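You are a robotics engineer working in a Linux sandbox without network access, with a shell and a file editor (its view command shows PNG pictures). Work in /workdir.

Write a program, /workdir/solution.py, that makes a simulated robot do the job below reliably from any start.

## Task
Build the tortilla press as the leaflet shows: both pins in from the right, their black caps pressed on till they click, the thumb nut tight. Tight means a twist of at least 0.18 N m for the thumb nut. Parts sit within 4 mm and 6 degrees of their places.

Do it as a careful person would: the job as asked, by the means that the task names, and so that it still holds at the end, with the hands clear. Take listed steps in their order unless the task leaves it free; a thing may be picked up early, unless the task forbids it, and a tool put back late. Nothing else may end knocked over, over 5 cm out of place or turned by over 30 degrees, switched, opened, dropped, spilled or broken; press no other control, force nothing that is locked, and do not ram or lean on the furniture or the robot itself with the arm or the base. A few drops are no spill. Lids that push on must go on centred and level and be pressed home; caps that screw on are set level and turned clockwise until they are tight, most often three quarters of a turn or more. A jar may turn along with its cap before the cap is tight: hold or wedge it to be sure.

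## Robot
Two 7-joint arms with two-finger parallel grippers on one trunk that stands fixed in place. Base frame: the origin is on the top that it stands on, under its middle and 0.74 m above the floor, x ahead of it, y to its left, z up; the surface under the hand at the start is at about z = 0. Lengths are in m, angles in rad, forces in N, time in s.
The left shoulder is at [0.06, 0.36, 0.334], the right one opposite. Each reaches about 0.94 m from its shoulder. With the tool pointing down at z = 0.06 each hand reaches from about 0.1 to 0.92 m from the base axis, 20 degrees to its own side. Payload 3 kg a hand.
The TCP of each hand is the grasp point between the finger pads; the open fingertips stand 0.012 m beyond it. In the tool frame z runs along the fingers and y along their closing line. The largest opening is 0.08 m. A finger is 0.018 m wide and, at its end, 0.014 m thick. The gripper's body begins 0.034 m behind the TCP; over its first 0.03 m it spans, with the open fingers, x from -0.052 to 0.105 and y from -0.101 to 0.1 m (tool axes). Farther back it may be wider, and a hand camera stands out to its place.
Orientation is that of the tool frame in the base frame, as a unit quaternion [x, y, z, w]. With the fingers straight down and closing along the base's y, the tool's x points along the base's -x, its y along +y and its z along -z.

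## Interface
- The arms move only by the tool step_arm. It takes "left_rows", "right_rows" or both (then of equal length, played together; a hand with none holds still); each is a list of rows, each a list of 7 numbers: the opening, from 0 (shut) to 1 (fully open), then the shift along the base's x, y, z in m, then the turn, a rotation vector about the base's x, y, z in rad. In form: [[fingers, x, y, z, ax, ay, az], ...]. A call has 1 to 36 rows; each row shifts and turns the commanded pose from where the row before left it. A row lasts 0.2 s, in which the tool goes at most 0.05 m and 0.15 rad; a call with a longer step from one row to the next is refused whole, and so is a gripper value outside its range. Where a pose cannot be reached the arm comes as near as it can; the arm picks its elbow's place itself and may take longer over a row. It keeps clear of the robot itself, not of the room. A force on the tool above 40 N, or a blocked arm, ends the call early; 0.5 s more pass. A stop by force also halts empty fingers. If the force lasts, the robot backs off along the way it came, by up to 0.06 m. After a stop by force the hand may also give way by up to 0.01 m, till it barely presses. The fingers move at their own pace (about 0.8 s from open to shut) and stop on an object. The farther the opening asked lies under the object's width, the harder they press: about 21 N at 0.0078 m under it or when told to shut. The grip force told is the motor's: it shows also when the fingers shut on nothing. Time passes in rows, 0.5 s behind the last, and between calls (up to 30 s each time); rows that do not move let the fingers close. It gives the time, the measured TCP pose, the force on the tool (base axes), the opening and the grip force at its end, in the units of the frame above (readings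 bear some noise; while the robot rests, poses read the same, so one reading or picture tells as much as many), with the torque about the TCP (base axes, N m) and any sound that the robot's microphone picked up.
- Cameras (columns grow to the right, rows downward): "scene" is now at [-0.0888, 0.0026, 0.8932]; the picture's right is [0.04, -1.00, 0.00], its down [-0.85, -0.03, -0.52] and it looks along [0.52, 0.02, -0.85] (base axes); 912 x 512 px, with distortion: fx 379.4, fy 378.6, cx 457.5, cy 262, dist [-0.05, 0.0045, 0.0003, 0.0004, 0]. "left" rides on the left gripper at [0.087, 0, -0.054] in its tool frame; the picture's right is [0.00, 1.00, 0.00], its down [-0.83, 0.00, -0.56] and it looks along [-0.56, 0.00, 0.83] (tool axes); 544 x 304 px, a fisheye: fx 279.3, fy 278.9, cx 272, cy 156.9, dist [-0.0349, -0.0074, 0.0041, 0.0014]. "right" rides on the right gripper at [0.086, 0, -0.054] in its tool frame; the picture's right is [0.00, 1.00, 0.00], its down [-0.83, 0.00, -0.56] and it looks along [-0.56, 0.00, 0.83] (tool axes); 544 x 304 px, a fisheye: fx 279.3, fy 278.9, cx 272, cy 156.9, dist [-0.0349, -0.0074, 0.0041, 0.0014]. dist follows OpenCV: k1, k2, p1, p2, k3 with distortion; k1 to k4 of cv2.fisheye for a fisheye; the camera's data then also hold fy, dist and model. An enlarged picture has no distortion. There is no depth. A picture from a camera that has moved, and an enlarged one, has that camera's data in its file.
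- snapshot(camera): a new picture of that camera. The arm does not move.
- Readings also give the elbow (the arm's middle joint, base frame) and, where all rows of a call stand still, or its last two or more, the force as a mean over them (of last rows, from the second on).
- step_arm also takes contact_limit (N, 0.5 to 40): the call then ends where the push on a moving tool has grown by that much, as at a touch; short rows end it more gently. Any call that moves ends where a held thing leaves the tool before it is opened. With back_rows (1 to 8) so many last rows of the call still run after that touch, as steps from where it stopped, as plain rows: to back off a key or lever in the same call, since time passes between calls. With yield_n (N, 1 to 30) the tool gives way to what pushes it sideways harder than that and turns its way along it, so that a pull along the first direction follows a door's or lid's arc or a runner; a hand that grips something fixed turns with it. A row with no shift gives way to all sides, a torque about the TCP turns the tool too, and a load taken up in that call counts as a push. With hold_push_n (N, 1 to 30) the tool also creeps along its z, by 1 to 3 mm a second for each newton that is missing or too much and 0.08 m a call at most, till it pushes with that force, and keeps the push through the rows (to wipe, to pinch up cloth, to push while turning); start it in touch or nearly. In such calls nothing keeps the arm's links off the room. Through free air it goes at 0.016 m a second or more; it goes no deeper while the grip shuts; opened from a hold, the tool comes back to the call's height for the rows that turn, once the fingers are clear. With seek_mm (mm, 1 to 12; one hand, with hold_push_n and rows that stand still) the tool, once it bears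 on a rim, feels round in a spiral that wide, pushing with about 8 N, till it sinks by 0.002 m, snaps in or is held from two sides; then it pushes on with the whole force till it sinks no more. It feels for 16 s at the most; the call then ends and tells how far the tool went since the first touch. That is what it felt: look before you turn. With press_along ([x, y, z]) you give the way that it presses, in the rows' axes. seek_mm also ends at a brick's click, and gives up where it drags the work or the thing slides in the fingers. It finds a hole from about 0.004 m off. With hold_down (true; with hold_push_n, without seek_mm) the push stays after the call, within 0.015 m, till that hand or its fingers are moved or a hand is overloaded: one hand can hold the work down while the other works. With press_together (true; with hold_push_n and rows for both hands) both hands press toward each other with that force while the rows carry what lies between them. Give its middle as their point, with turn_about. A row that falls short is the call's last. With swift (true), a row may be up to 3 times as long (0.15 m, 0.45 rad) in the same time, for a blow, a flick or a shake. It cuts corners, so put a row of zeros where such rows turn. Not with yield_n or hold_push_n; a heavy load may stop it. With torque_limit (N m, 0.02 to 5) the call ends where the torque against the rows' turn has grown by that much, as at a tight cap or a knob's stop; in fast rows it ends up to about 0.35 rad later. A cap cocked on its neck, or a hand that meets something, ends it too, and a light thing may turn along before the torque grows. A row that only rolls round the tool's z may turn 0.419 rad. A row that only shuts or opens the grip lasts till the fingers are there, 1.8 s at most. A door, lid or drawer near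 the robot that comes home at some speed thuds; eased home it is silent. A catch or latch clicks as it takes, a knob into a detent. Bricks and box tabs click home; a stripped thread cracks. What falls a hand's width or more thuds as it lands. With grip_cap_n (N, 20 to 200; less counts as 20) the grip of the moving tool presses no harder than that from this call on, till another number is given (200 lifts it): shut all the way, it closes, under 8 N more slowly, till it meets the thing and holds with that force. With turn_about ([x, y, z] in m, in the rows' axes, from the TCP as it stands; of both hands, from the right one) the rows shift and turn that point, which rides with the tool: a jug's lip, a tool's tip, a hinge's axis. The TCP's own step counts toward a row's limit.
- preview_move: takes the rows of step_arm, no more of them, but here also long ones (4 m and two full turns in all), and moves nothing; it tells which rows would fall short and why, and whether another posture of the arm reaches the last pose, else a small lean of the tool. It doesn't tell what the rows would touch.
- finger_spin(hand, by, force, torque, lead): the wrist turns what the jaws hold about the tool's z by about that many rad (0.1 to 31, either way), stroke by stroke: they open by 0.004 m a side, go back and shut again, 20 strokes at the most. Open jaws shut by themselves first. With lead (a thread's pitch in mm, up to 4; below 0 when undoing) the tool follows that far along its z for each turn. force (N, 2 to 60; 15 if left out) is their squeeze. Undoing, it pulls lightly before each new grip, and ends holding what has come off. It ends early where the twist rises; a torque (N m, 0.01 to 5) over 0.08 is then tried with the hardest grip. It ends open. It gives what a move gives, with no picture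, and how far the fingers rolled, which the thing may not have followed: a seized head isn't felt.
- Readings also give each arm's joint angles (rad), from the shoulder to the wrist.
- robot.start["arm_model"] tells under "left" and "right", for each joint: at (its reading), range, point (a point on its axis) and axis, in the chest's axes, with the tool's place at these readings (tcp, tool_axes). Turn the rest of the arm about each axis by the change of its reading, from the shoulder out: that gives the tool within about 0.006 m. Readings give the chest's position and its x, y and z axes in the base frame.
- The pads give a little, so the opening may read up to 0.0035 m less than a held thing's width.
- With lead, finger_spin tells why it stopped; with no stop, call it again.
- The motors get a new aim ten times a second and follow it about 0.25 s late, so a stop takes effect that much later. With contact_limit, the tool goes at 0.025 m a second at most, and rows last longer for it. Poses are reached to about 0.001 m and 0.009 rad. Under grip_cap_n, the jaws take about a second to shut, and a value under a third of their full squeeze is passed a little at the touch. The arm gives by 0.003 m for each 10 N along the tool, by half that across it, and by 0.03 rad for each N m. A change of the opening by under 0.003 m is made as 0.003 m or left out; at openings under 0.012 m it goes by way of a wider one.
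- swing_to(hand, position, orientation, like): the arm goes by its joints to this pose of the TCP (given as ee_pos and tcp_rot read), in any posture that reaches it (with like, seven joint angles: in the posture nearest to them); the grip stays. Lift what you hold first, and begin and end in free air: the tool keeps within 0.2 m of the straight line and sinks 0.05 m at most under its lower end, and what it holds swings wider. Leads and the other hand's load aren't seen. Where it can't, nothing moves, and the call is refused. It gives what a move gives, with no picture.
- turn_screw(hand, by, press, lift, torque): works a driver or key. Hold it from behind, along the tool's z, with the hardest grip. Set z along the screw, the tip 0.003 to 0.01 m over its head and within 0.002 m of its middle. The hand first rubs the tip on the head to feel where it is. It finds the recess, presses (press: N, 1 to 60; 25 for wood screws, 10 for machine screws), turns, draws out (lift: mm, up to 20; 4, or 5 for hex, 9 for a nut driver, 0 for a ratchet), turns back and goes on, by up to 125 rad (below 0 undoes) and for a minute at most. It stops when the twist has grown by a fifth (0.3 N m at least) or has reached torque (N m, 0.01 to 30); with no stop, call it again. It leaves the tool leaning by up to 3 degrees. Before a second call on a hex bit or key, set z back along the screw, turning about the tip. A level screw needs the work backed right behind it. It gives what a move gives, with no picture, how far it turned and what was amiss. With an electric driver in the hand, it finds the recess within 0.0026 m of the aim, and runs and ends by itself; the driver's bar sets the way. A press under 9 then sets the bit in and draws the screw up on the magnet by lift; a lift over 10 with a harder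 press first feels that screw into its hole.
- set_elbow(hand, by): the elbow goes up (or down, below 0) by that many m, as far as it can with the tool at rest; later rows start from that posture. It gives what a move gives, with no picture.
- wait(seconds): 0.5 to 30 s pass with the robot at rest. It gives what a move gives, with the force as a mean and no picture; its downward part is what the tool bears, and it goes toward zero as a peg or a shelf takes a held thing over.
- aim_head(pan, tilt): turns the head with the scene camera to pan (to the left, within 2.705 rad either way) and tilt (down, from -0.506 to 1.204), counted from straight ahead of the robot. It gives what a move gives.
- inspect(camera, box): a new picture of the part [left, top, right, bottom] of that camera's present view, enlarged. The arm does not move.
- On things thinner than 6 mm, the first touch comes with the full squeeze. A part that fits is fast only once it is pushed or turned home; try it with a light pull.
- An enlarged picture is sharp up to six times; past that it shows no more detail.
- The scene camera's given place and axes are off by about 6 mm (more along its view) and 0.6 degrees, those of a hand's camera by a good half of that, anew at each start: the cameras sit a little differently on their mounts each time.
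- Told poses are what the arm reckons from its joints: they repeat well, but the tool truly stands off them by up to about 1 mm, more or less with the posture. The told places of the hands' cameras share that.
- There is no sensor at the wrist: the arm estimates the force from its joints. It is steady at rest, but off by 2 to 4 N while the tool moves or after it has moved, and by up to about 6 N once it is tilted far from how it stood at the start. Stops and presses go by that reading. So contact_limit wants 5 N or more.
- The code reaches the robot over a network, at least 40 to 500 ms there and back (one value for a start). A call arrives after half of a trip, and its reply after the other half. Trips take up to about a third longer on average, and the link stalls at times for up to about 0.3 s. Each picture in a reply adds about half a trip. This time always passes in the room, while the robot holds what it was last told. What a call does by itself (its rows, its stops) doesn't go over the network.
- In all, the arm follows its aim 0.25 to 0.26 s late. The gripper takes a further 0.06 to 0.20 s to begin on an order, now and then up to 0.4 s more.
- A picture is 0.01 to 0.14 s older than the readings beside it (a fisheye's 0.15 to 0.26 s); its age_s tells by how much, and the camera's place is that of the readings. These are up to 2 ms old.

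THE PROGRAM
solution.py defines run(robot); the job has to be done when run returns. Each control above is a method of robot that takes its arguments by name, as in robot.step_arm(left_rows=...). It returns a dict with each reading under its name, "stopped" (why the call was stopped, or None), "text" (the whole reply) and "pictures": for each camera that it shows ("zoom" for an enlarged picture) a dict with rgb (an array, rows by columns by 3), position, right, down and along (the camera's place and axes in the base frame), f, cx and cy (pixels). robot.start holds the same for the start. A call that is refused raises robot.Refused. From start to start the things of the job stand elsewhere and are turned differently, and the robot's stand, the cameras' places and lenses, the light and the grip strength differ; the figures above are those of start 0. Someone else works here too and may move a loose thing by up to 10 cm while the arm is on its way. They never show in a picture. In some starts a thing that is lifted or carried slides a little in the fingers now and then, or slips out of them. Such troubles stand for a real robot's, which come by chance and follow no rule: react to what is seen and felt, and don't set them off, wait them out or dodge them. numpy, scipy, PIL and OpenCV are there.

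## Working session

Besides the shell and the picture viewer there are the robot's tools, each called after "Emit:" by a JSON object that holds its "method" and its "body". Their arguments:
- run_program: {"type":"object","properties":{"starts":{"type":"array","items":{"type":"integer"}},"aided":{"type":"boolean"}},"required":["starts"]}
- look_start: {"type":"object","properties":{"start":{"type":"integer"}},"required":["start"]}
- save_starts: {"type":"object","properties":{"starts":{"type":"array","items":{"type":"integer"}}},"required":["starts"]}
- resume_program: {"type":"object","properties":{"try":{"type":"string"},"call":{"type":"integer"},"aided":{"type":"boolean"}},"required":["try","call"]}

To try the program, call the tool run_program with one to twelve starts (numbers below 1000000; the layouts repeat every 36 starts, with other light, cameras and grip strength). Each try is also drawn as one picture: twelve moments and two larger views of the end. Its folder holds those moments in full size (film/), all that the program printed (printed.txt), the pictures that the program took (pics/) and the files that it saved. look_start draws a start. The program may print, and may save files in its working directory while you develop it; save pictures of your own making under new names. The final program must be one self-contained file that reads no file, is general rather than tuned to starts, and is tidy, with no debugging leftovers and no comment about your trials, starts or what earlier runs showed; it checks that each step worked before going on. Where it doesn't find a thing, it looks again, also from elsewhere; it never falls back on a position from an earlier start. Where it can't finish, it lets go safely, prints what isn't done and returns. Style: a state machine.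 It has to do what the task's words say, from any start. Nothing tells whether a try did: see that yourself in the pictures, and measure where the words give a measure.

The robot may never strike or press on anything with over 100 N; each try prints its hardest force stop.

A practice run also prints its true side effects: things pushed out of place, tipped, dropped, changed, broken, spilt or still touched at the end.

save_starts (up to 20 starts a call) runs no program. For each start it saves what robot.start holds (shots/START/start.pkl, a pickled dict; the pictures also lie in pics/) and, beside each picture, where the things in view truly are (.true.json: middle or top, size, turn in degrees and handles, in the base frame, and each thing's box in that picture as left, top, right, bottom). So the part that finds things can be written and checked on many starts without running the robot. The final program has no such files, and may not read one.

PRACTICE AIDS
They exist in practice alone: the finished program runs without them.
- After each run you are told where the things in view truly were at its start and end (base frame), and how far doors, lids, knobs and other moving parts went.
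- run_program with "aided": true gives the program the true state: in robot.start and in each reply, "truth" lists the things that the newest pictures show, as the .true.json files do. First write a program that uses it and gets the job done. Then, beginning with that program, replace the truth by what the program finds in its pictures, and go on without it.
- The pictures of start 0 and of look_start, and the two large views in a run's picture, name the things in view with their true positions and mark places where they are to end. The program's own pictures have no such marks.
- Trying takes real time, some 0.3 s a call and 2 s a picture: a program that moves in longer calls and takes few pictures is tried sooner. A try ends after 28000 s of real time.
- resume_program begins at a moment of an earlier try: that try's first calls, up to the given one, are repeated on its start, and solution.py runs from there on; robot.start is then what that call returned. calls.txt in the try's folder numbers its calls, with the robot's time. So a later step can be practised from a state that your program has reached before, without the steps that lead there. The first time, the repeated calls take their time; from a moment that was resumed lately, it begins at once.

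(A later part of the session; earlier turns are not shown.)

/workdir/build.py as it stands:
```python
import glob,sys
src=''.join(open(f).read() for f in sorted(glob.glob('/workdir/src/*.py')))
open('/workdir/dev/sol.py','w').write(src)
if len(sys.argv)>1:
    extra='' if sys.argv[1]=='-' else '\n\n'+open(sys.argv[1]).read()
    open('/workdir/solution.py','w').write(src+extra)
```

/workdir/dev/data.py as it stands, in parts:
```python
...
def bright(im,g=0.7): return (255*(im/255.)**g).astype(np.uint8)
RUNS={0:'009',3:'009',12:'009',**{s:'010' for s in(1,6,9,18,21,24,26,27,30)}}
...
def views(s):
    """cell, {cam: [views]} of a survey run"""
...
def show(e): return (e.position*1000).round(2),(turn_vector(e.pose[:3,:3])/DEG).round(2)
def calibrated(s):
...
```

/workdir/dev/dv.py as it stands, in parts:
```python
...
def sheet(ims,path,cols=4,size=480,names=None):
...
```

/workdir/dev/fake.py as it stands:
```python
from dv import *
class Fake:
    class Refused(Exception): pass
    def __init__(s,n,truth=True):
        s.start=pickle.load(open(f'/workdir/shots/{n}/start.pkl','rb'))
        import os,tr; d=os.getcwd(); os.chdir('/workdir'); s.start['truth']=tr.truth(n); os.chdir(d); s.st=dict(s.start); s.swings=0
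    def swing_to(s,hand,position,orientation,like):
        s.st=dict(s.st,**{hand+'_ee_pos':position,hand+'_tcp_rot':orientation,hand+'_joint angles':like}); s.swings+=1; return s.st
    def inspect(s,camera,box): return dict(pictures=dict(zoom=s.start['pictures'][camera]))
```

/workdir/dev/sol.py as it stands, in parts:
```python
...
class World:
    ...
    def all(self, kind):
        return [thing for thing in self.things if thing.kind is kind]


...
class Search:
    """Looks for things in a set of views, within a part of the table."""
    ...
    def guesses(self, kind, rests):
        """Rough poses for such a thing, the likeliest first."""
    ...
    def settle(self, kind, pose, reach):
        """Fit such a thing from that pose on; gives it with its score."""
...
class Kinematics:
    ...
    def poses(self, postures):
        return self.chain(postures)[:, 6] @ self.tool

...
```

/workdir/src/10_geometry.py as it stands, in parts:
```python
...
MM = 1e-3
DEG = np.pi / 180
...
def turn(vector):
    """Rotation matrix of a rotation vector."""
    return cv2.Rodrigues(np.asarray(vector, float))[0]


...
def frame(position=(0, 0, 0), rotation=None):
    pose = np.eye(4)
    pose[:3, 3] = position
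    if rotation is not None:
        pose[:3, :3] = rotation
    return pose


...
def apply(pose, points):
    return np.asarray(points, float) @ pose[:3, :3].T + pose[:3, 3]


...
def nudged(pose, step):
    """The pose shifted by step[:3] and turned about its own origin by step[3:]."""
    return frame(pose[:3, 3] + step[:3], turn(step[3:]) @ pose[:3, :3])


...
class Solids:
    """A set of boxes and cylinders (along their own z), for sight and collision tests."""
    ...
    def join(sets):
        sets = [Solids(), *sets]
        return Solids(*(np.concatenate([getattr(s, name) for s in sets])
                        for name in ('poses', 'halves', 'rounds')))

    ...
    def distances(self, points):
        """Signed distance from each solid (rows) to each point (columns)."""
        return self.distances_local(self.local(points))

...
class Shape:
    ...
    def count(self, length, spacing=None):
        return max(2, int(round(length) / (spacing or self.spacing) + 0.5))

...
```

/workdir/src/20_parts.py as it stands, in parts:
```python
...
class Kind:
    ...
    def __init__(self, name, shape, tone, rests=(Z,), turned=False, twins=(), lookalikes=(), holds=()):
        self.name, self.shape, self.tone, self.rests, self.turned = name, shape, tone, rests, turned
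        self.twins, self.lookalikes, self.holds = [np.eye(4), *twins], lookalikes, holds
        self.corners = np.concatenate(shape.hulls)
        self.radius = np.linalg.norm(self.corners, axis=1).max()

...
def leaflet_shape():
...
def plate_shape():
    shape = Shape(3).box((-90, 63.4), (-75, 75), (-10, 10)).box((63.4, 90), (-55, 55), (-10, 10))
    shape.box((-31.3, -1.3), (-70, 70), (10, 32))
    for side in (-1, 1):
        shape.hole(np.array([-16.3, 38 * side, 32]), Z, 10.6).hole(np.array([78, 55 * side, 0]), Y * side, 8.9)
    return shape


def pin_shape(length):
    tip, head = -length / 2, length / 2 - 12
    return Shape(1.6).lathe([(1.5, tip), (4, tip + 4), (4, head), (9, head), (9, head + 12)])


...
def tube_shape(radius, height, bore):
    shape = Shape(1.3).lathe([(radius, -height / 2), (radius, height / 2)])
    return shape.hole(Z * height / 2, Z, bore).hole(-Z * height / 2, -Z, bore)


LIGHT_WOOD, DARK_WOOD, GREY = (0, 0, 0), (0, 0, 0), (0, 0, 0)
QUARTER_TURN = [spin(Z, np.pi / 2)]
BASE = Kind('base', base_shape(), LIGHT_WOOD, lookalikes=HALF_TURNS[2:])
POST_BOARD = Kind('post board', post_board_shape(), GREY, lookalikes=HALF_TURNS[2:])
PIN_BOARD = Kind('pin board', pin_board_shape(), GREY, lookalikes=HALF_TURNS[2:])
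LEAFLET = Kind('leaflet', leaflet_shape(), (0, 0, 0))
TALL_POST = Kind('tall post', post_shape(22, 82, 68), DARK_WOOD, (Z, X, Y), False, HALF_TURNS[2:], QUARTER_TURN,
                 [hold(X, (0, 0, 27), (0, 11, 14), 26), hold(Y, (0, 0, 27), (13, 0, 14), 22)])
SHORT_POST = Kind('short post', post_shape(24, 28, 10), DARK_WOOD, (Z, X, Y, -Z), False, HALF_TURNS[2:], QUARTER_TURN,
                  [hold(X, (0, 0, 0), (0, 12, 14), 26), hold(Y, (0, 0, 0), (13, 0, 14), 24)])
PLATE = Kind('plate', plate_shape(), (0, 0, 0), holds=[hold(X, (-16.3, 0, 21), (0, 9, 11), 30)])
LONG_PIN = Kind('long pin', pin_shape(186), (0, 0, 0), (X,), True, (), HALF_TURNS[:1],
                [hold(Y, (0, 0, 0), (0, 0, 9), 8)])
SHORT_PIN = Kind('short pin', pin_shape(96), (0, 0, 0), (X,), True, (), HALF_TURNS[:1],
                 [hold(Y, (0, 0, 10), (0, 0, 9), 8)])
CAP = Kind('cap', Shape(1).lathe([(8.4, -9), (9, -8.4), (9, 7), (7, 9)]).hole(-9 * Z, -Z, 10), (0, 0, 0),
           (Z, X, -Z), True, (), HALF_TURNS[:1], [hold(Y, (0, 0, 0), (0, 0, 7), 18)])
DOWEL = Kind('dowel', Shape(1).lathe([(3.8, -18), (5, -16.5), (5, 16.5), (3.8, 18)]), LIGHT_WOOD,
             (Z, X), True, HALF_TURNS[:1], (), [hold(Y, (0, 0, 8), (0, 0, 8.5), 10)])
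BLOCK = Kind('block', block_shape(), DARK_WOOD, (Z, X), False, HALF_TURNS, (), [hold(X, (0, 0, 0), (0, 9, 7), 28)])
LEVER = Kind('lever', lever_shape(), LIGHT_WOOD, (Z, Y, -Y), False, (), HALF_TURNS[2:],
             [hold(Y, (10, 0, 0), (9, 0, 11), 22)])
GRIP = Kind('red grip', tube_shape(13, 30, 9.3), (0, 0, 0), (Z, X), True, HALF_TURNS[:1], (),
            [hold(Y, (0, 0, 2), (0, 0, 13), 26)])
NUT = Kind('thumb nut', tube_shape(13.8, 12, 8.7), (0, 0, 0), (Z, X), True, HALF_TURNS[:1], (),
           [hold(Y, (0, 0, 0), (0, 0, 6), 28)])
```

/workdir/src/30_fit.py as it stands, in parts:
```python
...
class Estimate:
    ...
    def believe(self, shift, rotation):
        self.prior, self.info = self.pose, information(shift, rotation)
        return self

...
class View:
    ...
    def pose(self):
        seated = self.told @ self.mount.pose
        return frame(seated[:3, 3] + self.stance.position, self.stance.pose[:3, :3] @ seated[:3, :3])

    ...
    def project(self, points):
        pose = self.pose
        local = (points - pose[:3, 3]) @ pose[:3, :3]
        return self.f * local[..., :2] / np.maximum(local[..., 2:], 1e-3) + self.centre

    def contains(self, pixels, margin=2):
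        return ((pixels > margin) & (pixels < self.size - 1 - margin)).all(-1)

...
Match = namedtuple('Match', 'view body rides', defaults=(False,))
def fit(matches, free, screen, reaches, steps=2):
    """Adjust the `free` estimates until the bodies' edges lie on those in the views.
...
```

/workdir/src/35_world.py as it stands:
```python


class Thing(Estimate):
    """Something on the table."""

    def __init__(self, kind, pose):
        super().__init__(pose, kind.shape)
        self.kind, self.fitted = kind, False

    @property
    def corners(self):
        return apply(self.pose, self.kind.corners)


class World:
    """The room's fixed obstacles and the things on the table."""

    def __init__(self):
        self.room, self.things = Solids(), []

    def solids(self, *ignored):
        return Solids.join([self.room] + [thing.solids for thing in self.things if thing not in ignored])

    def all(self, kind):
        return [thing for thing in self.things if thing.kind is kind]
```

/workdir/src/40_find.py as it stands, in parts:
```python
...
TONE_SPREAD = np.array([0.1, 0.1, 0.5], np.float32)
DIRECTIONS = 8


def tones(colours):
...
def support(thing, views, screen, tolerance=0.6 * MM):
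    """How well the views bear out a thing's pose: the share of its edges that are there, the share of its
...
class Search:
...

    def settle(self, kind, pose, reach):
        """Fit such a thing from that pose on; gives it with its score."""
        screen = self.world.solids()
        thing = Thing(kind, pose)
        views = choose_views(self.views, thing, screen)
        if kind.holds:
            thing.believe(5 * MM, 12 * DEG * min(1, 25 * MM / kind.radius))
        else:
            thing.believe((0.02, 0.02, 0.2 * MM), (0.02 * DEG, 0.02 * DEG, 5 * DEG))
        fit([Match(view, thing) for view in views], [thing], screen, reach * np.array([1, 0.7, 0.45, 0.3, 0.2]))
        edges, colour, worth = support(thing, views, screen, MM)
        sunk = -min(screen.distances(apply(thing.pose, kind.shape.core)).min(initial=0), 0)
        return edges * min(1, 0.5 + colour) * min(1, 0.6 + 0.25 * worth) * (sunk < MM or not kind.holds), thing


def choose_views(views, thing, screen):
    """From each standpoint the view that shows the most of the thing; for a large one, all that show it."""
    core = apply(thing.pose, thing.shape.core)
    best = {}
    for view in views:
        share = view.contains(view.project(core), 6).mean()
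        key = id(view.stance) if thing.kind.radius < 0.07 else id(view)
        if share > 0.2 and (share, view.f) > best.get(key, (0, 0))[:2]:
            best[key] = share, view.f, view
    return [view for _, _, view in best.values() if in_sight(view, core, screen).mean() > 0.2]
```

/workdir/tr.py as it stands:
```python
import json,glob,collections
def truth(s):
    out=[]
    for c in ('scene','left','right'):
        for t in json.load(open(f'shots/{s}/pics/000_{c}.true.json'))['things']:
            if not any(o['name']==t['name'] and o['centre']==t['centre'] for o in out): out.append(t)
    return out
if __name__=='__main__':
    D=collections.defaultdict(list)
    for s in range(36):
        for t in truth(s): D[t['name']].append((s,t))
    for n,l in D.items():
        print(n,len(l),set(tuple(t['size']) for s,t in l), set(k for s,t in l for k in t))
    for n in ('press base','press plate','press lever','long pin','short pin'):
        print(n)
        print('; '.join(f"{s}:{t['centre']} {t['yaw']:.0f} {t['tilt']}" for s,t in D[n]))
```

View /workdir/start0/pics/000_scene.png

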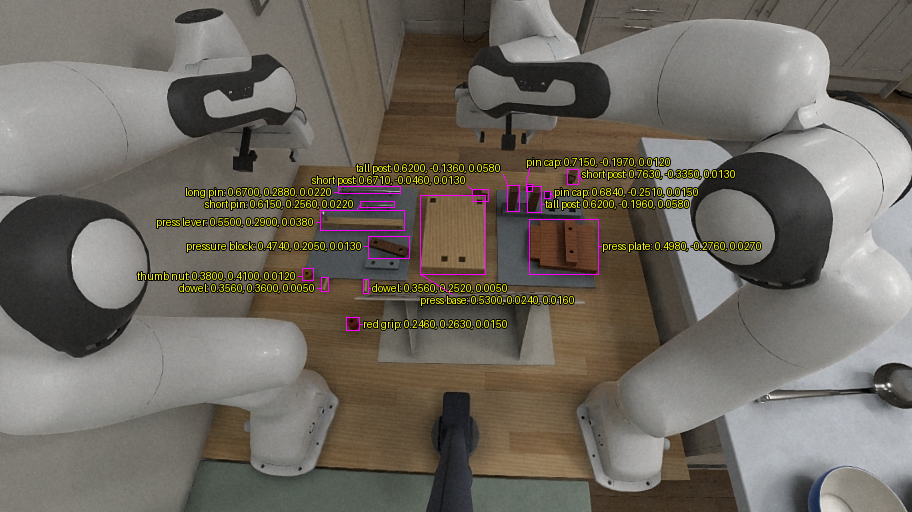

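```bash
cd /workdir/dev && cat > t12.py <<'E'
from data import *
cell,V,T=views(3)
print(len(V),[(v.cam,v.name) for v in V][:70])
sheet([bright(v.rgb) for v in V if v.cam=='scene'][:9],'/workdir/v/a.png',3,600)
for t in T: print(t)
E
OMP_NUM_THREADS=1 python3 t12.py
```

```text
67 [('scene', 'tile'), ('scene', 'tile'), ('scene', 'tile'), ('scene', 'tile'), ('scene', 'tile'), ('scene', 'tile'), ('scene', 'tile'), ('scene', 'tile'), ('scene', 'tile'), ('scene', 'leaflet'), ('left', 'base0'), ('left', 'tile0'), ('left', 'tile0'), ('left', 'tile0'), ('left', 'tile0'), ('left', 'tile0'), ('left', 'tile0'), ('left', 'base1'), ('left', 'tile1'), ('left', 'tile1'), ('left', 'tile1'), ('left', 'tile1'), ('left', 'tile1'), ('left', 'tile1'), ('left', 'base2'), ('left', 'tile2'), ('left', 'tile2'), ('left', 'tile2'), ('left', 'tile2'), ('left', 'tile2'), ('left', 'leaflet2'), ('left', 'base3'), ('left', 'tile3'), ('left', 'tile3'), ('left', 'tile3'), ('left', 'tile3'), ('left', 'tile3'), ('left', 'tile3'), ('left', 'leaflet3'), ('right', 'base0'), ('right', 'tile0'), ('right', 'tile0'), ('right', 'tile0'), ('right', 'tile0'), ('right', 'tile0'), ('right', 'tile0'), ('right', 'base1'), ('right', 'tile1'), ('right', 'tile1'), ('right', 'tile1'), ('right', 'tile1'), ('right', 'tile1'), ('right', 'tile1'), ('right', 'base2'), ('right', 'tile2'), ('right', 'tile2'), ('right', 'tile2'), ('right', 'tile2'), ('right', 'tile2'), ('right', 'base3'), ('right', 'tile3'), ('right', 'tile3'), ('right', 'tile3'), ('right', 'tile3'), ('right', 'tile3'), ('right', 'tile3'), ('right', 'leaflet3')]
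{'name': 'short post', 'centre': [0.636, -0.338, 0.019], 'size': [0.024, 0.026, 0.046], 'yaw': 108.0, 'tilt': 90, 'foot_top_z': [0.006, 0.032]}
{'name': 'tall post', 'centre': [0.569, -0.2, 0.058], 'size': [0.022, 0.026, 0.1], 'yaw': 89.0, 'tilt': 0, 'foot_top_z': [0.008, 0.108]}
{'name': 'short post', 'centre': [0.568, -0.26, 0.031], 'size': [0.024, 0.026, 0.046], 'yaw': 89.0, 'tilt': 0, 'foot_top_z': [0.008, 0.054]}
{'name': 'tall post', 'centre': [0.571, -0.14, 0.058], 'size': [0.022, 0.026, 0.1], 'yaw': 89.0, 'tilt': 0, 'foot_top_z': [0.008, 0.108]}
{'name': 'press plate', 'centre': [0.427, -0.26, 0.027], 'size': [0.15, 0.18, 0.042], 'yaw': -37.0, 'tilt': 0, 'foot_top_z': [0.006, 0.048]}
{'name': 'dowel', 'centre': [0.428, 0.156, 0.024], 'size': [0.01, 0.01, 0.036], 'yaw': 33.0, 'tilt': 0, 'foot_top_z': [0.006, 0.042]}
{'name': 'dowel', 'centre': [0.335, 0.241, 0.024], 'size': [0.01, 0.01, 0.036], 'yaw': -144.0, 'tilt': 0, 'foot_top_z': [0.006, 0.042]}
{'name': 'pressure block', 'centre': [0.435, 0.254, 0.013], 'size': [0.11, 0.028, 0.014], 'yaw': 90.0, 'tilt': 0, 'foot_top_z': [0.006, 0.02]}
{'name': 'press lever', 'centre': [0.5, 0.29, 0.038], 'size': [0.022, 0.233, 0.063], 'yaw': 180.0, 'tilt': 0, 'foot_top_z': [0.006, 0.069]}
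{'name': 'red grip', 'centre': [0.306, 0.333, 0.013], 'size': [0.026, 0.026, 0.03], 'yaw': -93.0, 'tilt': 90, 'foot_top_z': [-0.003, 0.029]}
{'name': 'long pin', 'centre': [0.62, 0.288, 0.022], 'size': [0.018, 0.018, 0.186], 'yaw': 79.0, 'tilt': 90, 'foot_top_z': [0.013, 0.031]}
{'name': 'short pin', 'centre': [0.565, 0.256, 0.022], 'size': [0.018, 0.018, 0.096], 'yaw': 87.0, 'tilt': 90, 'foot_top_z': [0.013, 0.031]}
{'name': 'thumb nut', 'centre': [0.321, 0.378, 0.011], 'size': [0.028, 0.028, 0.012], 'yaw': -179.0, 'tilt': 22, 'foot_top_z': [0.0, 0.022]}
{'name': 'pin cap', 'centre': [0.639, -0.234, 0.015], 'size': [0.018, 0.018, 0.018], 'yaw': 94.0, 'tilt': 0, 'foot_top_z': [0.006, 0.024]}
{'name': 'pin cap', 'centre': [0.63, -0.082, 0.009], 'size': [0.018, 0.018, 0.018], 'yaw': -175.0, 'tilt': 89, 'foot_top_z': [-0.004, 0.022]}
{'name': 'pin board', 'centre': [0.49, 0.284, 0.012], 'size': [0.28, 0.33, 0.023], 'yaw': 90.0, 'tilt': 0, 'foot_top_z': [0.0, 0.023]}
```

```bash
cd /workdir && python3 - <<'E'
import re
p='src/20_parts.py'; s=open(p).read()
s=s.replace("LIGHT_WOOD, DARK_WOOD, GREY = (0, 0, 0), (0, 0, 0), (0, 0, 0)","LIGHT_WOOD, DARK_WOOD, RED_WOOD = (0, 0, -0.1), (0.11, 0.07, -0.78), (0.24, 0, -0.6)\nGREY, PAPER, STEEL = (-0.21, 0.3, -0.28), (-0.15, 0.24, -0.05), (-0.16, 0.26, -0.2)\nBLACK, RED, BRASS = (-0.17, 0.31, -0.93), (0.67, 0.2, -0.7), (0.09, -0.65, -0.59)")
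s=s.replace("leaflet_shape(), (0, 0, 0))","leaflet_shape(), PAPER)")
s=s.replace("plate_shape(), (0, 0, 0)","plate_shape(), RED_WOOD")
s=s.replace("pin_shape(186), (0, 0, 0)","pin_shape(186), STEEL").replace("pin_shape(96), (0, 0, 0)","pin_shape(96), STEEL")
s=s.replace("-Z, 10), (0, 0, 0),","-Z, 10), BLACK,")
s=s.replace("tube_shape(13, 30, 9.3), (0, 0, 0)","tube_shape(13, 30, 9.3), RED").replace("tube_shape(13.8, 12, 8.7), (0, 0, 0)","tube_shape(13.8, 12, 8.7), BRASS")
open(p,'w').write(s)
E
python3 build.py; cd dev; cat > t12.py <<'E'
from data import *
s=int(sys.argv[1])
cell,V,T,b=calibrated(s)
w=cell.world
t0=time.time()
V=[v for v in V if 'tile' in v.name and (v.cam=='scene' or v.name[-1] in '02')]
S=Search(w,V,(0.12,-0.5),(0.82,0.54))
print('charts',time.time()-t0,len(S.charts))
for kind,n in ((PIN_BOARD,1),(POST_BOARD,1),(PLATE,1),(LEVER,1),(TALL_POST,2),(BLOCK,1),(SHORT_POST,2),(LONG_PIN,1),(SHORT_PIN,1),(GRIP,1),(NUT,1),(CAP,2),(DOWEL,2)):
    t0=time.time(); G=S.guesses(kind,kind.rests); t1=time.time()
    R=sorted([(*S.settle(kind,g,0.08*kind.radius+2.5*MM),i) for i,g in enumerate(G[:8])],key=lambda r:-r[0])
    print(kind.name,len(G),'t %.1f %.1f'%(t1-t0,time.time()-t1),[(t['centre'],t['yaw'],t['tilt']) for t in T if t['name'].endswith(kind.name)])
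    for sc,th,i in R[:n+2]: print('   %.2f'%sc,i,(th.position*1000).round(1),th.pose[:3,2].round(2),th.pose[:3,0].round(2))
    k=0
    for sc,th,i in R:
        if k<n and all(np.linalg.norm(th.position-o.position)>0.01 for o in w.all(kind)): w.things.append(th); th.fitted=True; k+=1
E
OMP_NUM_THREADS=1 python3 t12.py 3
```

```text
charts 0.6338343620300293 5
pin board 36 t 1.1 4.1 [([0.49, 0.284, 0.012], 90.0, 0)]
   0.87 0 [489.1 283.8  -0.7] [0. 0. 1.] [ 1. -0. -0.]
   0.54 4 [ 487.5 -239.    -0.6] [ 0. -0.  1.] [-1.    0.02  0.  ]
   0.53 1 [459.5 283.9  -0.6] [-0.  0.  1.] [ 1. -0.  0.]
post board 36 t 1.1 1.8 []
   0.70 0 [ 487.9 -228.9   -0.6] [ 0. -0.  1.] [ 1.   -0.02 -0.  ]
   0.49 5 [ 448.2 -228.    -0.9] [-0. -0.  1.] [ 1.   -0.02  0.  ]
   0.43 4 [ 488.8 -190.2   -0.5] [0. 0. 1.] [ 1.   -0.02 -0.  ]
plate 22 t 0.6 1.5 [([0.427, -0.26, 0.027], -37.0, 0)]
   0.78 0 [ 425.4 -261.1   16.5] [0.01 0.01 1.  ] [-0.6  -0.8   0.01]
   0.47 2 [ 449.5 -278.8   15.8] [ 0.02 -0.01  1.  ] [-0.6 -0.8  0. ]
   0.23 7 [ 366.7 -332.6   16.7] [0.   0.02 1.  ] [-0.65 -0.76  0.02]
lever 258 t 4.5 0.9 [([0.5, 0.29, 0.038], 180.0, 0)]
   0.84 0 [499.2 288.8  16.9] [0.   0.01 1.  ] [ 0.01  1.   -0.01]
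   0.80 6 [499.1 289.1  17.6] [ 1.   -0.    0.01] [-0. -1.  0.]
   0.74 2 [499.2 315.5  17.3] [ 1.   -0.    0.01] [ 0.    1.   -0.01]
tall post 493 t 3.0 0.3 [([0.569, -0.2, 0.058], 89.0, 0), ([0.571, -0.14, 0.058], 89.0, 0)]
   0.56 6 [ 567.7 -202.8   82.3] [ 0.04 -0.    1.  ] [-0.97  0.25  0.04]
   0.44 5 [434.  253.4  15.2] [ 0.   -1.   -0.01] [-0.22 -0.01  0.98]
   0.39 7 [431.9 237.4  15.5] [ 0. -1. -0.] [-0.01 -0.    1.  ]
   0.38 3 [432.  270.4  16. ] [ 0.03  1.   -0.04] [-0.06  0.05  1.  ]
block 150 t 1.2 0.3 [([0.435, 0.254, 0.013], 90.0, 0)]
   0.43 3 [452.7 -78.5   8.7] [0.02 0.23 0.97] [-0.    0.97 -0.23]
   0.40 6 [474.4 -78.3   7.2] [-0.    0.18  0.98] [ 0.    0.98 -0.18]
   0.37 1 [411.6 128.8   7.5] [ 0.12 -0.15  0.98] [-0.    0.99  0.16]
short post 776 t 4.5 0.3 [([0.636, -0.338, 0.019], 108.0, 90), ([0.568, -0.26, 0.031], 89.0, 0)]
   0.79 0 [ 644.8 -336.5   17.8] [0.95 0.32 0.  ] [ 0.   -0.01  1.  ]
   0.65 2 [ 644.6 -336.7   19.1] [0.95 0.32 0.  ] [-0.31  0.95  0.04]
   0.55 7 [ 568.4 -261.2   38.6] [ 0.03 -0.01 -1.  ] [-1.    0.04 -0.03]
   0.54 3 [ 566.9 -140.5   52. ] [-0.02  0.    1.  ] [1.   0.01 0.02]
long pin 36 t 0.7 1.1 [([0.62, 0.288, 0.022], 79.0, 90)]
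   0.47 6 [284.4  30.1   5.5] [ 0.01 -1.   -0.01] [ 0.   -0.01  1.  ]
   0.47 0 [616.2 286.9  25.5] [ 0.05  1.   -0.01] [0.07 0.01 1.  ]
   0.39 4 [248.6  -0.4  12. ] [0.03 1.   0.  ] [ 0. -0.  1.]
short pin 55 t 0.8 0.2 [([0.565, 0.256, 0.022], 87.0, 90)]
   0.50 6 [ 291.7 -139.1    6.1] [ 0. -1. -0.] [-0.01 -0.    1.  ]
   0.49 1 [619.1 334.2  22.7] [-0.01  1.    0.01] [-0.07 -0.01  1.  ]
   0.48 3 [248.3  29.7  13.2] [ 0.02 -1.   -0.05] [ 0.   -0.05  1.  ]
red grip 11 t 0.3 0.2 [([0.306, 0.333, 0.013], -93.0, 90)]
   0.84 0 [305.1 333.1  12.7] [ 1.   -0.06 -0.02] [0.05 0.68 0.73]
   0.41 1 [305.6 329.5  15.1] [-0.05 -0.02  1.  ] [ 1.   -0.    0.05]
   0.39 2 [303.1 331.5  15.1] [-0.01 -0.07  1.  ] [1.   0.07 0.01]
thumb nut 9 t 0.3 0.2 [([0.321, 0.378, 0.011], -179.0, 22)]
   0.90 1 [319.8 377.9  11.5] [-0.38 -0.    0.93] [0.92 0.12 0.37]
   0.88 0 [319.8 378.2  11. ] [-0.35 -0.04  0.94] [0.92 0.17 0.35]
   0.45 2 [321.1 378.2  13.4] [ 1.    0.02 -0.05] [0.04 0.03 1.  ]
cap 253 t 1.1 0.2 [([0.639, -0.234, 0.015], 94.0, 0), ([0.63, -0.082, 0.009], -175.0, 89)]
   0.71 2 [629.3 -83.3  10. ] [-0.   -1.    0.07] [0.26 0.07 0.96]
   0.68 4 [ 638.7 -234.2   13.9] [ 0.    0.01 -1.  ] [-0.99  0.13 -0.  ]
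   0.65 3 [ 639.5 -234.1   13.4] [-0. -0.  1.] [1.   0.09 0.  ]
   0.64 1 [625.9 -83.2  12.6] [-0.06 -0.02 -1.  ] [-1.    0.01  0.05]
dowel 452 t 1.1 0.3 [([0.428, 0.156, 0.024], 33.0, 0), ([0.335, 0.241, 0.024], -144.0, 0)]
   0.88 0 [427.1 155.6  24.4] [-0.  0.  1.] [1.   0.05 0.  ]
   0.85 2 [334.3 240.8  24.2] [-0. -0.  1.] [ 1.   -0.01  0.  ]
   0.85 1 [334.3 240.8  24.3] [-0.01 -0.    1.  ] [1.   0.01 0.01]
   0.54 6 [636.4 -97.8   8.1] [-1.    0.02  0.02] [0.02 0.06 1.  ]
```

```bash
cd /workdir && python3 - <<'E'
import tr,collections
D=collections.defaultdict(list)
for s in range(36):
    for t in tr.truth(s): D[t['name']].append((s,t))
for n in ('dowel','short post','pressure block','pin cap','red grip','thumb nut','tall post'):
    print(n, '; '.join(f"{s}:{int(t['centre'][0]*1000)},{int(t['centre'][1]*1000)},{int(t['centre'][2]*1000)} t{t['tilt']}" for s,t in D[n] if t['tilt'] not in (0,89,90,180) or (n=='dowel' and t['centre'][2]>0.0245)or (n=='tall post' and t['centre'][2]!=0.058)or (n=='short post' and t['centre'][2]>0.0305)))
print([(s,t['tilt'],t['centre'][2]) for s,t in D['press lever'] if t['tilt']!=0 or t['centre'][2]!=0.038])
print([(s,t['tilt'],t['centre'][2]) for s,t in D['press plate'] if t['tilt']!=0 or t['centre'][2]!=0.027])
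print(collections.Counter((t['tilt']//10*10,t['centre'][2]) for s,t in D['short post']))
print(collections.Counter((t['tilt']//10*10,t['centre'][2]) for s,t in D['dowel']))
print(collections.Counter((t['tilt']//10*10,t['centre'][2]) for s,t in D['pin cap']))
print(collections.Counter((t['tilt']//10*10,t['centre'][2]) for s,t in D['long pin']+D['short pin']))
E
```

```text
dowel 10:318,227,7 t98; 11:396,127,12 t66; 21:370,189,25 t0
short post 3:568,-260,31 t0; 12:561,-306,31 t0; 16:611,-328,30 t5; 22:531,-86,20 t52; 34:546,-237,30 t7
pressure block 1:397,140,12 t22; 18:337,295,11 t4
pin cap 0:715,-197,12 t22; 24:655,-366,12 t21
red grip 33:377,324,18 t20
thumb nut 2:314,432,9 t13; 3:321,378,11 t22; 4:369,431,10 t18; 17:317,398,10 t17; 20:314,373,9 t15; 21:322,388,11 t25; 25:373,430,10 t20; 28:336,430,10 t19; 30:371,434,9 t15; 32:318,419,10 t18
tall post 
[]
[(21, 3, 0.026)]
Counter({(0, 0.029): 47, (90, 0.012): 6, (0, 0.023): 6, (90, 0.013): 5, (90, 0.019): 3, (0, 0.031): 2, (0, 0.03): 2, (50, 0.02): 1})
Counter({(0, 0.024): 44, (0, 0.018): 19, (90, 0.005): 5, (90, 0.007): 1, (60, 0.012): 1, (0, 0.025): 1})
Counter({(0, 0.015): 55, (90, 0.009): 8, (0, 0.009): 4, (20, 0.012): 2, (80, 0.009): 2})
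Counter({(90, 0.022): 72})
```

```bash
cd /workdir && python3 - <<'E'
p='src/40_find.py'; s=open(p).read()
i=s.index("    def settle(self, kind, pose, reach):"); j=s.index("def choose_views")
s=s[:i]+'''    def settle(self, kind, pose, reach=None, limber=1):
        """Fit such a thing from that pose on; gives it with its score."""
        screen = self.world.solids()
        thing = Thing(kind, pose)
        views = choose_views(self.views, thing, screen)
        if kind.holds:
            thing.believe(5 * MM, limber * 12 * DEG * min(1, 25 * MM / kind.radius))
        else:
            thing.believe((0.02, 0.02, 0.2 * MM), (0.02 * DEG, 0.02 * DEG, 5 * DEG))
        reaches = (reach or 0.08 * kind.radius + 2.5 * MM) * np.array([1, 0.7, 0.45, 0.3, 0.2])
        fit([Match(view, thing) for view in views], [thing], screen, reaches)
        return self.rated(thing)

    def rated(self, thing):
        screen = self.world.solids()
        edges, colour, worth = support(thing, choose_views(self.views, thing, screen), screen, MM)
        thing.score = edges * min(1, 0.5 + colour) * min(1, 0.6 + 0.25 * worth)
        if thing.kind.holds:
            core = apply(thing.pose, thing.shape.core)
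            thing.score *= (screen.distances(core).min() > -MM) * (core[:, 2].min() > -MM)
        return thing

    def polished(self, thing):
        """The best fit among the thing, its look-alikes and some leaning poses."""
        kind, best = thing.kind, thing
        others = [thing.pose @ alike for alike in kind.lookalikes]
        if kind.holds and thing.score < SURE:
            others += [nudged(thing.pose, np.r_[0, 0, MM, 22 * DEG * axis]) for axis in (X, Y, -X, -Y)]
        for pose in others:
            other = self.settle(kind, pose, limber=2)
            best = other if other.score > best.score else best
        again = self.settle(kind, best.pose, 2 * MM, limber=2)
        return again if again.score > best.score - 0.03 else best

    def candidates(self, kind):
        """Fitted poses for such a thing: in the seats that are made for it, and wherever else it seems to be."""
        seats = [board.pose @ seat for board in self.world.things for seat in board.kind.seats.get(kind, ())]
        found = [self.settle(kind, seat, 2 * MM) for seat in seats]
        if sum(thing.score > SURE for thing in found) < self.wanted.count(kind):
            for pose in self.guesses(kind, kind.rests)[:40 if kind.holds else 6]:
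                found.append(self.settle(kind, pose))
                sure = [thing.position for thing in found if thing.score > SURE]
                apart = sum(all(np.linalg.norm(p - q) > 10 * MM for q in sure[:i]) for i, p in enumerate(sure))
                if len(found) >= len(seats) + (5 if apart >= self.wanted.count(kind) else 14):
                    break
        return found

    def find(self, kinds):
        """Look for these things and add them to the world; gives the kinds that weren't found."""
        self.wanted, pool = list(kinds), []
        for kind in dict.fromkeys(kinds):
            pool += self.candidates(kind)
            pool = self.accept(pool, SURE)
        self.accept(pool, DOUBTFUL)
        return self.wanted

    def accept(self, pool, least):
        """Take the best candidates into the world, as far as they score that much; gives the others."""
        while pool := sorted((c for c in pool if c.kind in self.wanted and c.score > 0.2), key=lambda c: c.score):
            best = pool[-1]
            if best.score < least - 0.2:
                break
            if not best.fitted:
                pool[-1] = self.polished(best)
                pool[-1].fitted = True
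            elif best.score < least:
                break
            else:
                self.world.things.append(best)
                self.wanted.remove(best.kind)
                reach = best.kind.radius + 0.03
                pool = [self.rated(c) if np.linalg.norm(c.position - best.position) < reach + c.kind.radius else c
                        for c in pool[:-1]]
        return pool


'''+s[j:]
s=s.replace("DIRECTIONS = 8\n","DIRECTIONS = 8\nSURE, DOUBTFUL = 0.68, 0.5\n")
open(p,'w').write(s)
p='src/35_world.py'; s=open(p).read()
s=s.replace("self.kind, self.fitted = kind, False","self.kind, self.fitted, self.score = kind, False, 0.0")
open(p,'w').write(s)
p='src/20_parts.py'; s=open(p).read()
s=s.replace("        self.corners = np.concatenate(shape.hulls)\n","        self.seats = {}\n        self.corners = np.concatenate(shape.hulls)\n")
s+='''

def placed(x, y, z, rotation=None):
    return frame(np.array([x, y, z]) * MM, rotation)


HEAD_LEFT = turn(-np.pi / 2 * X)
POST_BOARD.seats = {kind: [placed(80, y, z) for y in (90, 30, -30, -90)] for kind, z in ((TALL_POST, 67), (SHORT_POST, 40))}
PIN_BOARD.seats = {LONG_PIN: [placed(130, 4, 22, HEAD_LEFT)], SHORT_PIN: [placed(75, -28, 22, HEAD_LEFT)],
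                   DOWEL: [placed(-120, y, 25) for y in (-45, -95)]}
'''
open(p,'w').write(s)
E
python3 build.py; cd dev; cat >> data.py <<'E'
def true_of(th,T):
    """nearest truth entry and the offset of the box centre in mm"""
    c=apply(th.pose,(th.kind.corners.min(0)+th.kind.corners.max(0))/2)
    L=[t for t in T if t['name'].endswith(th.kind.name)]
    if not L: return None,None
    t=min(L,key=lambda t:np.linalg.norm(c-t['centre'])); return t,(c-t['centre'])*1000
def report(w,T,quiet=True):
    out=[]
    for th in w.things:
        t,d=true_of(th,T); tilt=np.degrees(np.arccos(np.clip(th.pose[2,2],-1,1)))
        if t is None: bad=th.score<0.6
        else:
            dt=abs(tilt-t['tilt']); dt=min(dt,abs(180-tilt-t['tilt'])) if th.kind in(DOWEL,GRIP,NUT,BLOCK) else dt
            bad=np.linalg.norm(d)>3 or dt>6 or th.score<0.62
        if th.kind is BASE: continue
        if bad or not quiet: out.append(f"{th.kind.name} {th.score:.2f} at {(th.position*1000).round()} d={None if d is None else d.round(1)} tilt {tilt:.0f}/{t and t['tilt']}")
    return out
E
cat > t12.py <<'E'
from data import *
for s in map(int,sys.argv[1:]):
    cell,V,T,b=calibrated(s)
    w=cell.world
    t0=time.time()
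    V=[v for v in V if ('tile' in v.name and (v.cam=='scene' or v.name[-1] in '02'))]
    S=Search(w,V,(0.12,-0.5),(0.82,0.54))
    m=S.find([PIN_BOARD,POST_BOARD,LEAFLET]); t1=time.time()
    m+=S.find([LONG_PIN,SHORT_PIN,TALL_POST,TALL_POST,PLATE,LEVER,BLOCK,GRIP,NUT,SHORT_POST,SHORT_POST,CAP,CAP,DOWEL,DOWEL])
    print(s,'t %.0f %.0f'%(t1-t0,time.time()-t1),'missing',[k.name for k in m],[(t.position*1000).round() for t in w.all(LEAFLET)])
    for l in report(w,T): print('    ',l)
E
export OMP_NUM_THREADS=1; (python3 t12.py 0 1 3 6 9 12 > /tmp/o1 2>&1 &  python3 t12.py 18 21 24 26 27 30 > /tmp/o2 2>&1; wait); cat /tmp/o1 /tmp/o2
```

```text
0 t 13 42 missing ['tall post', 'tall post', 'thumb nut'] [array([353., -15.,   3.])]
     block 0.71 at [473. 204.  14.] d=[-1.  -0.6  1.3] tilt 8/0
     cap 0.66 at [ 712. -197.   16.] d=[-3.4  0.3  4.1] tilt 3/22
     cap 0.63 at [ 681. -251.   19.] d=[-2.6  0.5  3.9] tilt 2/0
     short post 0.63 at [ 791. -341.    9.] d=[19.8 -3.3 -3.9] tilt 92/90
     dowel 0.64 at [354. 359.   6.] d=[-2.1 -0.8  1.3] tilt 102/90
     long pin 0.59 at [345.  -2.  30.] d=[-324.9 -290.4    8.5] tilt 81/90
     short post 0.55 at [ 638. -196.   63.] d=[ -33.  -150.2   41.1] tilt 1/90
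     short pin 0.55 at [ 354. -177.   14.] d=[-261.1 -432.8   -8.5] tilt 91/90
     red grip 0.55 at [260. 261.  18.] d=[14.4 -2.   3.4] tilt 1/0
     plate 0.58 at [ 497. -276.   15.] d=[-1.3  0.2 -1.2] tilt 3/0
     lever 0.52 at [510. -85.  17.] d=[ -40.5 -373.4   -0.9] tilt 6/0
1 t 10 36 missing ['short post', 'short post'] [array([294.,  16.,  -0.])]
     post board 0.62 at [ 489. -248.   -1.] d=[-1.  -0.9 -1.1] tilt 0/0
     thumb nut 0.72 at [343. 399.  14.] d=[2.5 1.2 1.8] tilt 1/0
     cap 0.64 at [ 629. -304.   19.] d=[-2.5  0.1  3.5] tilt 1/0
     dowel 0.65 at [331. 188.  26.] d=[2.1 1.4 2.1] tilt 2/0
     plate 0.61 at [ 423. -310.   18.] d=[-1.1  0.8  1.5] tilt 2/0
     cap 0.59 at [ 676. -237.    7.] d=[-0.9 -2.2 -1.8] tilt 89/90
     lever 0.58 at [500. 280.  40.] d=[ -1.5 -10.   22.8] tilt 6/0
     short pin 0.56 at [ 294. -149.   13.] d=[-270.7 -405.3   -9.4] tilt 90/90
     red grip 0.53 at [220. 274.  14.] d=[15.6  1.9 -1. ] tilt 2/0
     tall post 0.52 at [ 564. -213.   86.] d=[-5.5  0.2 19.3] tilt 1/0
     tall post 0.51 at [ 564. -155.   81.] d=[-2.3 -2.4 13.6] tilt 4/0
     long pin 0.52 at [618. 284.  36.] d=[-1.8 -4.3 13.8] tilt 94/90
3 t 11 26 missing ['leaflet', 'tall post'] []
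     short post 0.59 at [ 569. -261.   37.] d=[10.2 -2.   5.9] tilt 87/0
     short pin 0.56 at [563. 255.  23.] d=[-1.8 -0.7  1.4] tilt 92/90
     tall post 0.55 at [ 567. -203.   83.] d=[-2.1 -2.6 16.2] tilt 2/0
     long pin 0.55 at [292. -94.   6.] d=[-328.3 -382.1  -15.8] tilt 90/90
6 t 9 25 missing [] [array([295.,  24.,   0.])]
     leaflet 0.50 at [295.  24.   0.] d=None tilt 0/None
     tall post 0.64 at [ 565. -205.   85.] d=[-3.8  0.7 17.6] tilt 2/0
     dowel 0.62 at [210. 264.  19.] d=[-0.1  0.4  0.9] tilt 1/0
     long pin 0.59 at [242. -16.  26.] d=[-377.9 -304.3    3.9] tilt 88/90
     cap 0.57 at [ 635. -156.   16.] d=[-0.2 -0.9  1.1] tilt 0/0
     short pin 0.56 at [621. 333.  24.] d=[56.2 77.2  1.7] tilt 93/90
     tall post 0.51 at [ 554. -145.   83.] d=[-11.9   1.5  15.6] tilt 1/0
9 t 12 30 missing ['leaflet', 'long pin', 'tall post', 'block', 'thumb nut', 'short post', 'dowel'] []
     lever 0.79 at [500. 273.  17.] d=[ -0.5 -17.1  -0.4] tilt 1/0
     dowel 0.57 at [399. 131.  20.] d=[0.1 0.1 1.5] tilt 1/0
     short pin 0.55 at [256.   7.   5.] d=[-308.7 -249.1  -16.8] tilt 89/90
     tall post 0.52 at [ 559. -146.   83.] d=[ 0.4 -0.4 16. ] tilt 0/0
12 t 15 34 missing ['post board', 'long pin', 'short post', 'dowel'] [array([295.,  23.,  -0.])]
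     lever 0.78 at [518. 154.  22.] d=[3.2 0.2 4.1] tilt 1/0
     cap 0.83 at [ 628. -272.   14.] d=[ 2.9  1.  -0.7] tilt 0/0
     short post 0.67 at [619. -79.   8.] d=[ 3.5  1.9 -4.8] tilt 90/90
     block 0.62 at [433. 282.  18.] d=[-1.1 -0.2  4.6] tilt 3/0
     thumb nut 0.61 at [345. 411.  12.] d=[-2.2  0.9 -0.4] tilt 2/0
     short pin 0.59 at [298. -54.  12.] d=[-266.6 -309.7   -9.9] tilt 92/90
     dowel 0.54 at [320. 212.  24.] d=[ 1.6 -1.1  5.8] tilt 3/0
18 t 12 31 missing [] [array([154.,  24.,  -0.])]
     leaflet 0.53 at [154.  24.  -0.] d=None tilt 0/None
     tall post 0.64 at [ 612. -196.   81.] d=[-0.2 -1.1 14.5] tilt 3/0
     tall post 0.61 at [ 613. -136.   84.] d=[ 0.3 -0.8 16.7] tilt 0/0
     long pin 0.59 at [343. 142.   6.] d=[-327.2 -146.5  -16.4] tilt 91/90
     short pin 0.58 at [615. 256.  23.] d=[-0.2 -0.2  1.1] tilt 91/90
21 t 11 29 missing ['leaflet', 'tall post', 'tall post', 'dowel'] []
     cap 0.66 at [ 567. -243.   31.] d=[-48.6 -64.7  15.6] tilt 83/0
     plate 0.61 at [ 392. -355.   15.] d=[-1.3  3.2  0.5] tilt 2/3
     long pin 0.54 at [621. 288.  24.] d=[1.3 0.1 2.1] tilt 90/90
     short pin 0.51 at [564. 256.  23.] d=[-0.7  0.3  1.2] tilt 95/90
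24 t 11 30 missing ['leaflet', 'long pin', 'short pin', 'tall post', 'tall post', 'block', 'thumb nut', 'short post', 'cap', 'dowel'] []
     dowel 0.65 at [404. 213.  34.] d=[ 1.1 -0.7 10.3] tilt 0/0
     cap 0.62 at [ 641. -165.   16.] d=[-0.6 -1.4  0.6] tilt 0/0
     red grip 0.58 at [377. 344.  23.] d=[0.9 0.1 2. ] tilt 1/0
     lever 0.55 at [529. 286.  21.] d=[0.5 1.7 3.4] tilt 3/0
26 t 10 26 missing ['leaflet'] []
     short post 0.82 at [ 670. -239.   30.] d=[ 1.  -2.3 -1.7] tilt 1/0
     tall post 0.56 at [438. -71.  13.] d=[-123.2   65.1  -46.7] tilt 78/0
     short pin 0.55 at [621. 332.  25.] d=[55.6 76.   2.6] tilt 95/90
     long pin 0.54 at [298. -56.   6.] d=[-322.1 -343.7  -15.9] tilt 90/90
     tall post 0.52 at [ 569. -201.   85.] d=[-1.5 -4.5 18. ] tilt 3/0
27 t 13 31 missing ['leaflet', 'short pin', 'tall post', 'tall post', 'plate', 'lever', 'red grip', 'thumb nut', 'short post', 'dowel'] []
     pin board 0.59 at [489. 286.  -0.] d=[-1.4  2.1 -0.8] tilt 0/0
     post board 0.57 at [ 500. -243.   -2.] d=None tilt 0/None
     cap 0.57 at [ 650. -229.   15.] d=[ 1.  -0.7 -0.1] tilt 1/0
     cap 0.58 at [ 674. -311.   11.] d=[-0.8  0.3  2.1] tilt 115/90
     block 0.54 at [233. 321.   6.] d=[-1.3  1.  -1.3] tilt 1/0
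     dowel 0.53 at [586. -58.  33.] d=[ 179.8 -220.6    9.2] tilt 89/0
     long pin 0.51 at [626. 294.   8.] d=[  6.3   6.  -13.7] tilt 89/90
30 t 13 31 missing ['long pin', 'tall post', 'tall post'] [array([283.,  22.,  -1.])]
     leaflet 0.50 at [283.  22.  -1.] d=None tilt 0/None
     lever 0.83 at [478. 241.  17.] d=[ 19.9  -1.1 -20.2] tilt 89/0
     short pin 0.60 at [563. 256.  23.] d=[-1.8 -0.2  1.3] tilt 92/90
```

```bash
cd /workdir/dev; cat > t13.py <<'E'
from data import *
for s in RUNS:
    cell,V,T,b=calibrated(s)
    print(s,show(b),[ (show(c.mount)) for c in (cell.head,cell.left.camera,cell.right.camera)])
    print('   ',[round(float(support(b,[v],Solids())[0]),2) for v in V if 'base' in v.name or (v.cam=='scene' and v.contains(v.project(b.position)))],[c.white.round(2) for c in (cell.head,cell.left.camera,cell.right.camera)])
E
OMP_NUM_THREADS=1 python3 t13.py | sed 's/array//g; s/dtype=float32//g; s/  */ /g'
```

```text
0 (([528.63, 23.11, -0.05]), ([0. , 0.01, 0.03])) [(([ 6.39, -9.94, 6.49]), ([-0.42, 0.24, -0.32])), (([-0.14, 3.29, -5.53]), ([-0.23, -0.06, 0.08])), (([-0.49, 1.73, 2.81]), ([-0.35, 0.01, -0.23]))]
 [0.63, 0.59, 0.87, 0.87, 0.75, 0.9, 0.73, 0.92, 0.78, 0.67] [([ 0.19, -0.32, 4.71], ), ([ 0.2 , -0.3 , 4.79], ), ([ 0.22, -0.33, 4.7 ], )]
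3 (([479.16, 23.13, -0.05]), ([0.02, 0.01, 0.02])) [(([-0.53, -5.21, -3.78]), ([-0.84, 0.31, 0.02])), (([ 2.9 , -0.14, -3.6 ]), ([-0.06, -0.02, 0.31])), (([-4.74, 1.78, -4.46]), ([-0.06, -0.19, -0.02]))]
 [0.88, 0.74, 0.86, 0.93, 0.77, 0.88, 0.72, 0.94, 0.75, 0.69] [([ 0.15, -0.32, 4.79], ), ([ 0.15, -0.32, 4.6 ], ), ([ 0.17, -0.34, 4.65], )]
12 (([480.21, 24.28, -0. ]), ([ 0.03, -0.02, 0.35])) [(([8.08, 0.37, 1.07]), ([ 0.05, -0.66, -0.87])), (([-2.04, 0.34, -2.63]), ([ 0.18, -0.2 , -0.49])), (([-0.32, 1.78, 5.65]), ([-0.08, 0.38, -0.21]))]
 [0.55, 0.59, 0.86, 0.93, 0.75, 0.86, 0.76, 0.93, 0.81, 0.7] [([ 0.15, -0.28, 4.79], ), ([ 0.12, -0.25, 4.71], ), ([ 0.13, -0.27, 4.65], )]
1 (([480.24, 23.98, -0.03]), ([ 0.06, -0. , -0.34])) [(([ 0.69, -8.31, 8.97]), ([-0.62, -0.04, 0.04])), (([-2.7 , 3.34, -3.97]), ([-0.37, -0.58, 0.06])), (([-0.42, -0.92, 2.97]), ([-0.25, -0.12, 0.01]))]
 [0.58, 0.62, 0.88, 0.92, 0.75, 0.88, 0.74, 0.93, 0.81, 0.72] [([ 0.19, -0.32, 4.64], ), ([ 0.19, -0.27, 4.74], ), ([ 0.17, -0.31, 4.69], )]
6 (([480.02, 23.8 , -0.06]), ([ 0.02, 0.01, -0.11])) [(([-2.45, 1.48, 6.07]), ([0.4 , 0.85, 0.27])), (([ 0.74, 3.18, -14.02]), ([0.13, 0.25, 0.12])), (([0.4 , 3. , 4.82]), ([ 0.14, -0.23, -0.07]))]
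 [0.9, 0.79, 0.88, 0.95, 0.75, 0.87, 0.74, 0.91, 0.81, 0.7] [([ 0.13, -0.31, 4.73], ), ([ 0.13, -0.29, 4.77], ), ([ 0.13, -0.32, 4.68], )]
9 (([480.25, 23.72, -0.03]), ([ 0. , -0. , 0.11])) [(([ 8.13, -0.31, -1.85]), ([ 0.02, -0.32, -0.29])), (([-0.48, -0.72, -2.93]), ([-0.29, 0. , -0.18])), (([ 0.7 , 0.23, -8.19]), ([ 0.15, 0.06, -0.29]))]
 [0.34, 0.3, 0.86, 0.93, 0.74, 0.87, 0.74, 0.95, 0.81, 0.71] [([ 0.09, -0.26, 4.76], ), ([ 0.15, -0.26, 4.64], ), ([ 0.2 , -0.31, 4.73], )]
18 (([530.29, 23.63, -0.02]), ([ 0.01, -0.01, -0.1 ])) [(([ 2.53, -6.45, 1.48]), ([-0.03, -0.09, -0.37])), (([ 1.72, -0.78, -2.79]), ([-0.15, 0.07, 0.04])), (([ 0.64, 0.28, -0.6 ]), ([ 0.18, 0.1 , -0.33]))]
 [0.88, 0.71, 0.87, 0.93, 0.76, 0.89, 0.72, 0.94, 0.8, 0.71] [([ 0.31, -0.41, 4.66], ), ([ 0.15, -0.32, 4.72], ), ([ 0.07, -0.26, 4.64], )]
21 (([479.5 , 23.86, -0.01]), ([ 0.03, -0. , -0.04])) [(([ 0.32, -4.43, -0.1 ]), ([-0.09, -0.06, 0.28])), (([ 1.31, -0.05, 2.87]), ([ 0.07, -0.27, 0.49])), (([ 1.73, 1.9 , -0.61]), ([ 0.05, -0.02, -0.09]))]
 [0.88, 0.76, 0.87, 0.9, 0.76, 0.87, 0.76, 0.95, 0.86, 0.71] [([ 0.14, -0.3 , 4.87], ), ([ 0.16, -0.29, 4.88], ), ([ 0.15, -0.31, 4.87], )]
24 (([480.01, 23.16, -0.03]), ([ 0.01, 0. , -0.17])) [(([ -2.97, 5.14, -15.4 ]), ([0.05, 0.13, 0.8 ])), (([ 2.66, 4.11, -2.09]), ([ 0.3 , 0.27, -0.22])), (([-0.97, 0.86, 2.01]), ([ 0.03, -0.39, 0.07]))]
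 [0.63, 0.75, 0.85, 0.87, 0.73, 0.85, 0.75, 0.93, 0.83, 0.71] [([ 0.16, -0.33, 4.65], ), ([ 0.22, -0.34, 4.71], ), ([ 0.19, -0.33, 4.72], )]
26 (([479.47, 22.97, 0.02]), ([ 0. , 0. , -0.14])) [(([-2.63, -1.18, 4.97]), ([-0.49, -0.25, -0.26])), (([ 0.53, -1.67, 1. ]), ([-0.15, -0.23, 0.32])), (([ 0.29, -0.3 , -0.58]), ([ 0.01, -0.17, 0. ]))]
 [0.87, 0.76, 0.88, 0.93, 0.77, 0.88, 0.72, 0.93, 0.74, 0.68] [([ 0.19, -0.31, 4.68], ), ([ 0.16, -0.27, 4.84], ), ([ 0.18, -0.29, 4.7 ], )]
27 (([480.27, 23.47, -0. ]), ([0. , 0. , 0.01])) [(([ 3.61, 20.98, -62.75]), ([ 1.02, -0.49, 0.61])), (([2.79, 0.91, 2.84]), ([ 0.12, -0.04, -0.17])), (([ 2.54, -1.23, -0.95]), ([-0.14, 0.28, 0.2 ]))]
 [0.55, 0.58, 0.86, 0.87, 0.75, 0.87, 0.75, 0.95, 0.8, 0.69] [([ 0.14, -0.31, 4.79], ), ([ 0.14, -0.31, 4.84], ), ([ 0.12, -0.29, 4.73], )]
30 (([479.01, 23.37, -0.07]), ([0.01, 0.01, 0.03])) [(([-1.67, -4.24, -7.06]), ([ 0.19, -0.38, 0.01])), (([-0.64, 0.61, -7.76]), ([-0.19, 0.11, 0. ])), (([-1.43, 2.96, -2.82]), ([-0.05, 0.28, -0.1 ]))]
 [0.9, 0.77, 0.88, 0.95, 0.79, 0.89, 0.76, 0.95, 0.81, 0.72] [([ 0.13, -0.29, 4.7 ], ), ([ 0.16, -0.29, 4.73], ), ([ 0.16, -0.31, 4.71], )]
```

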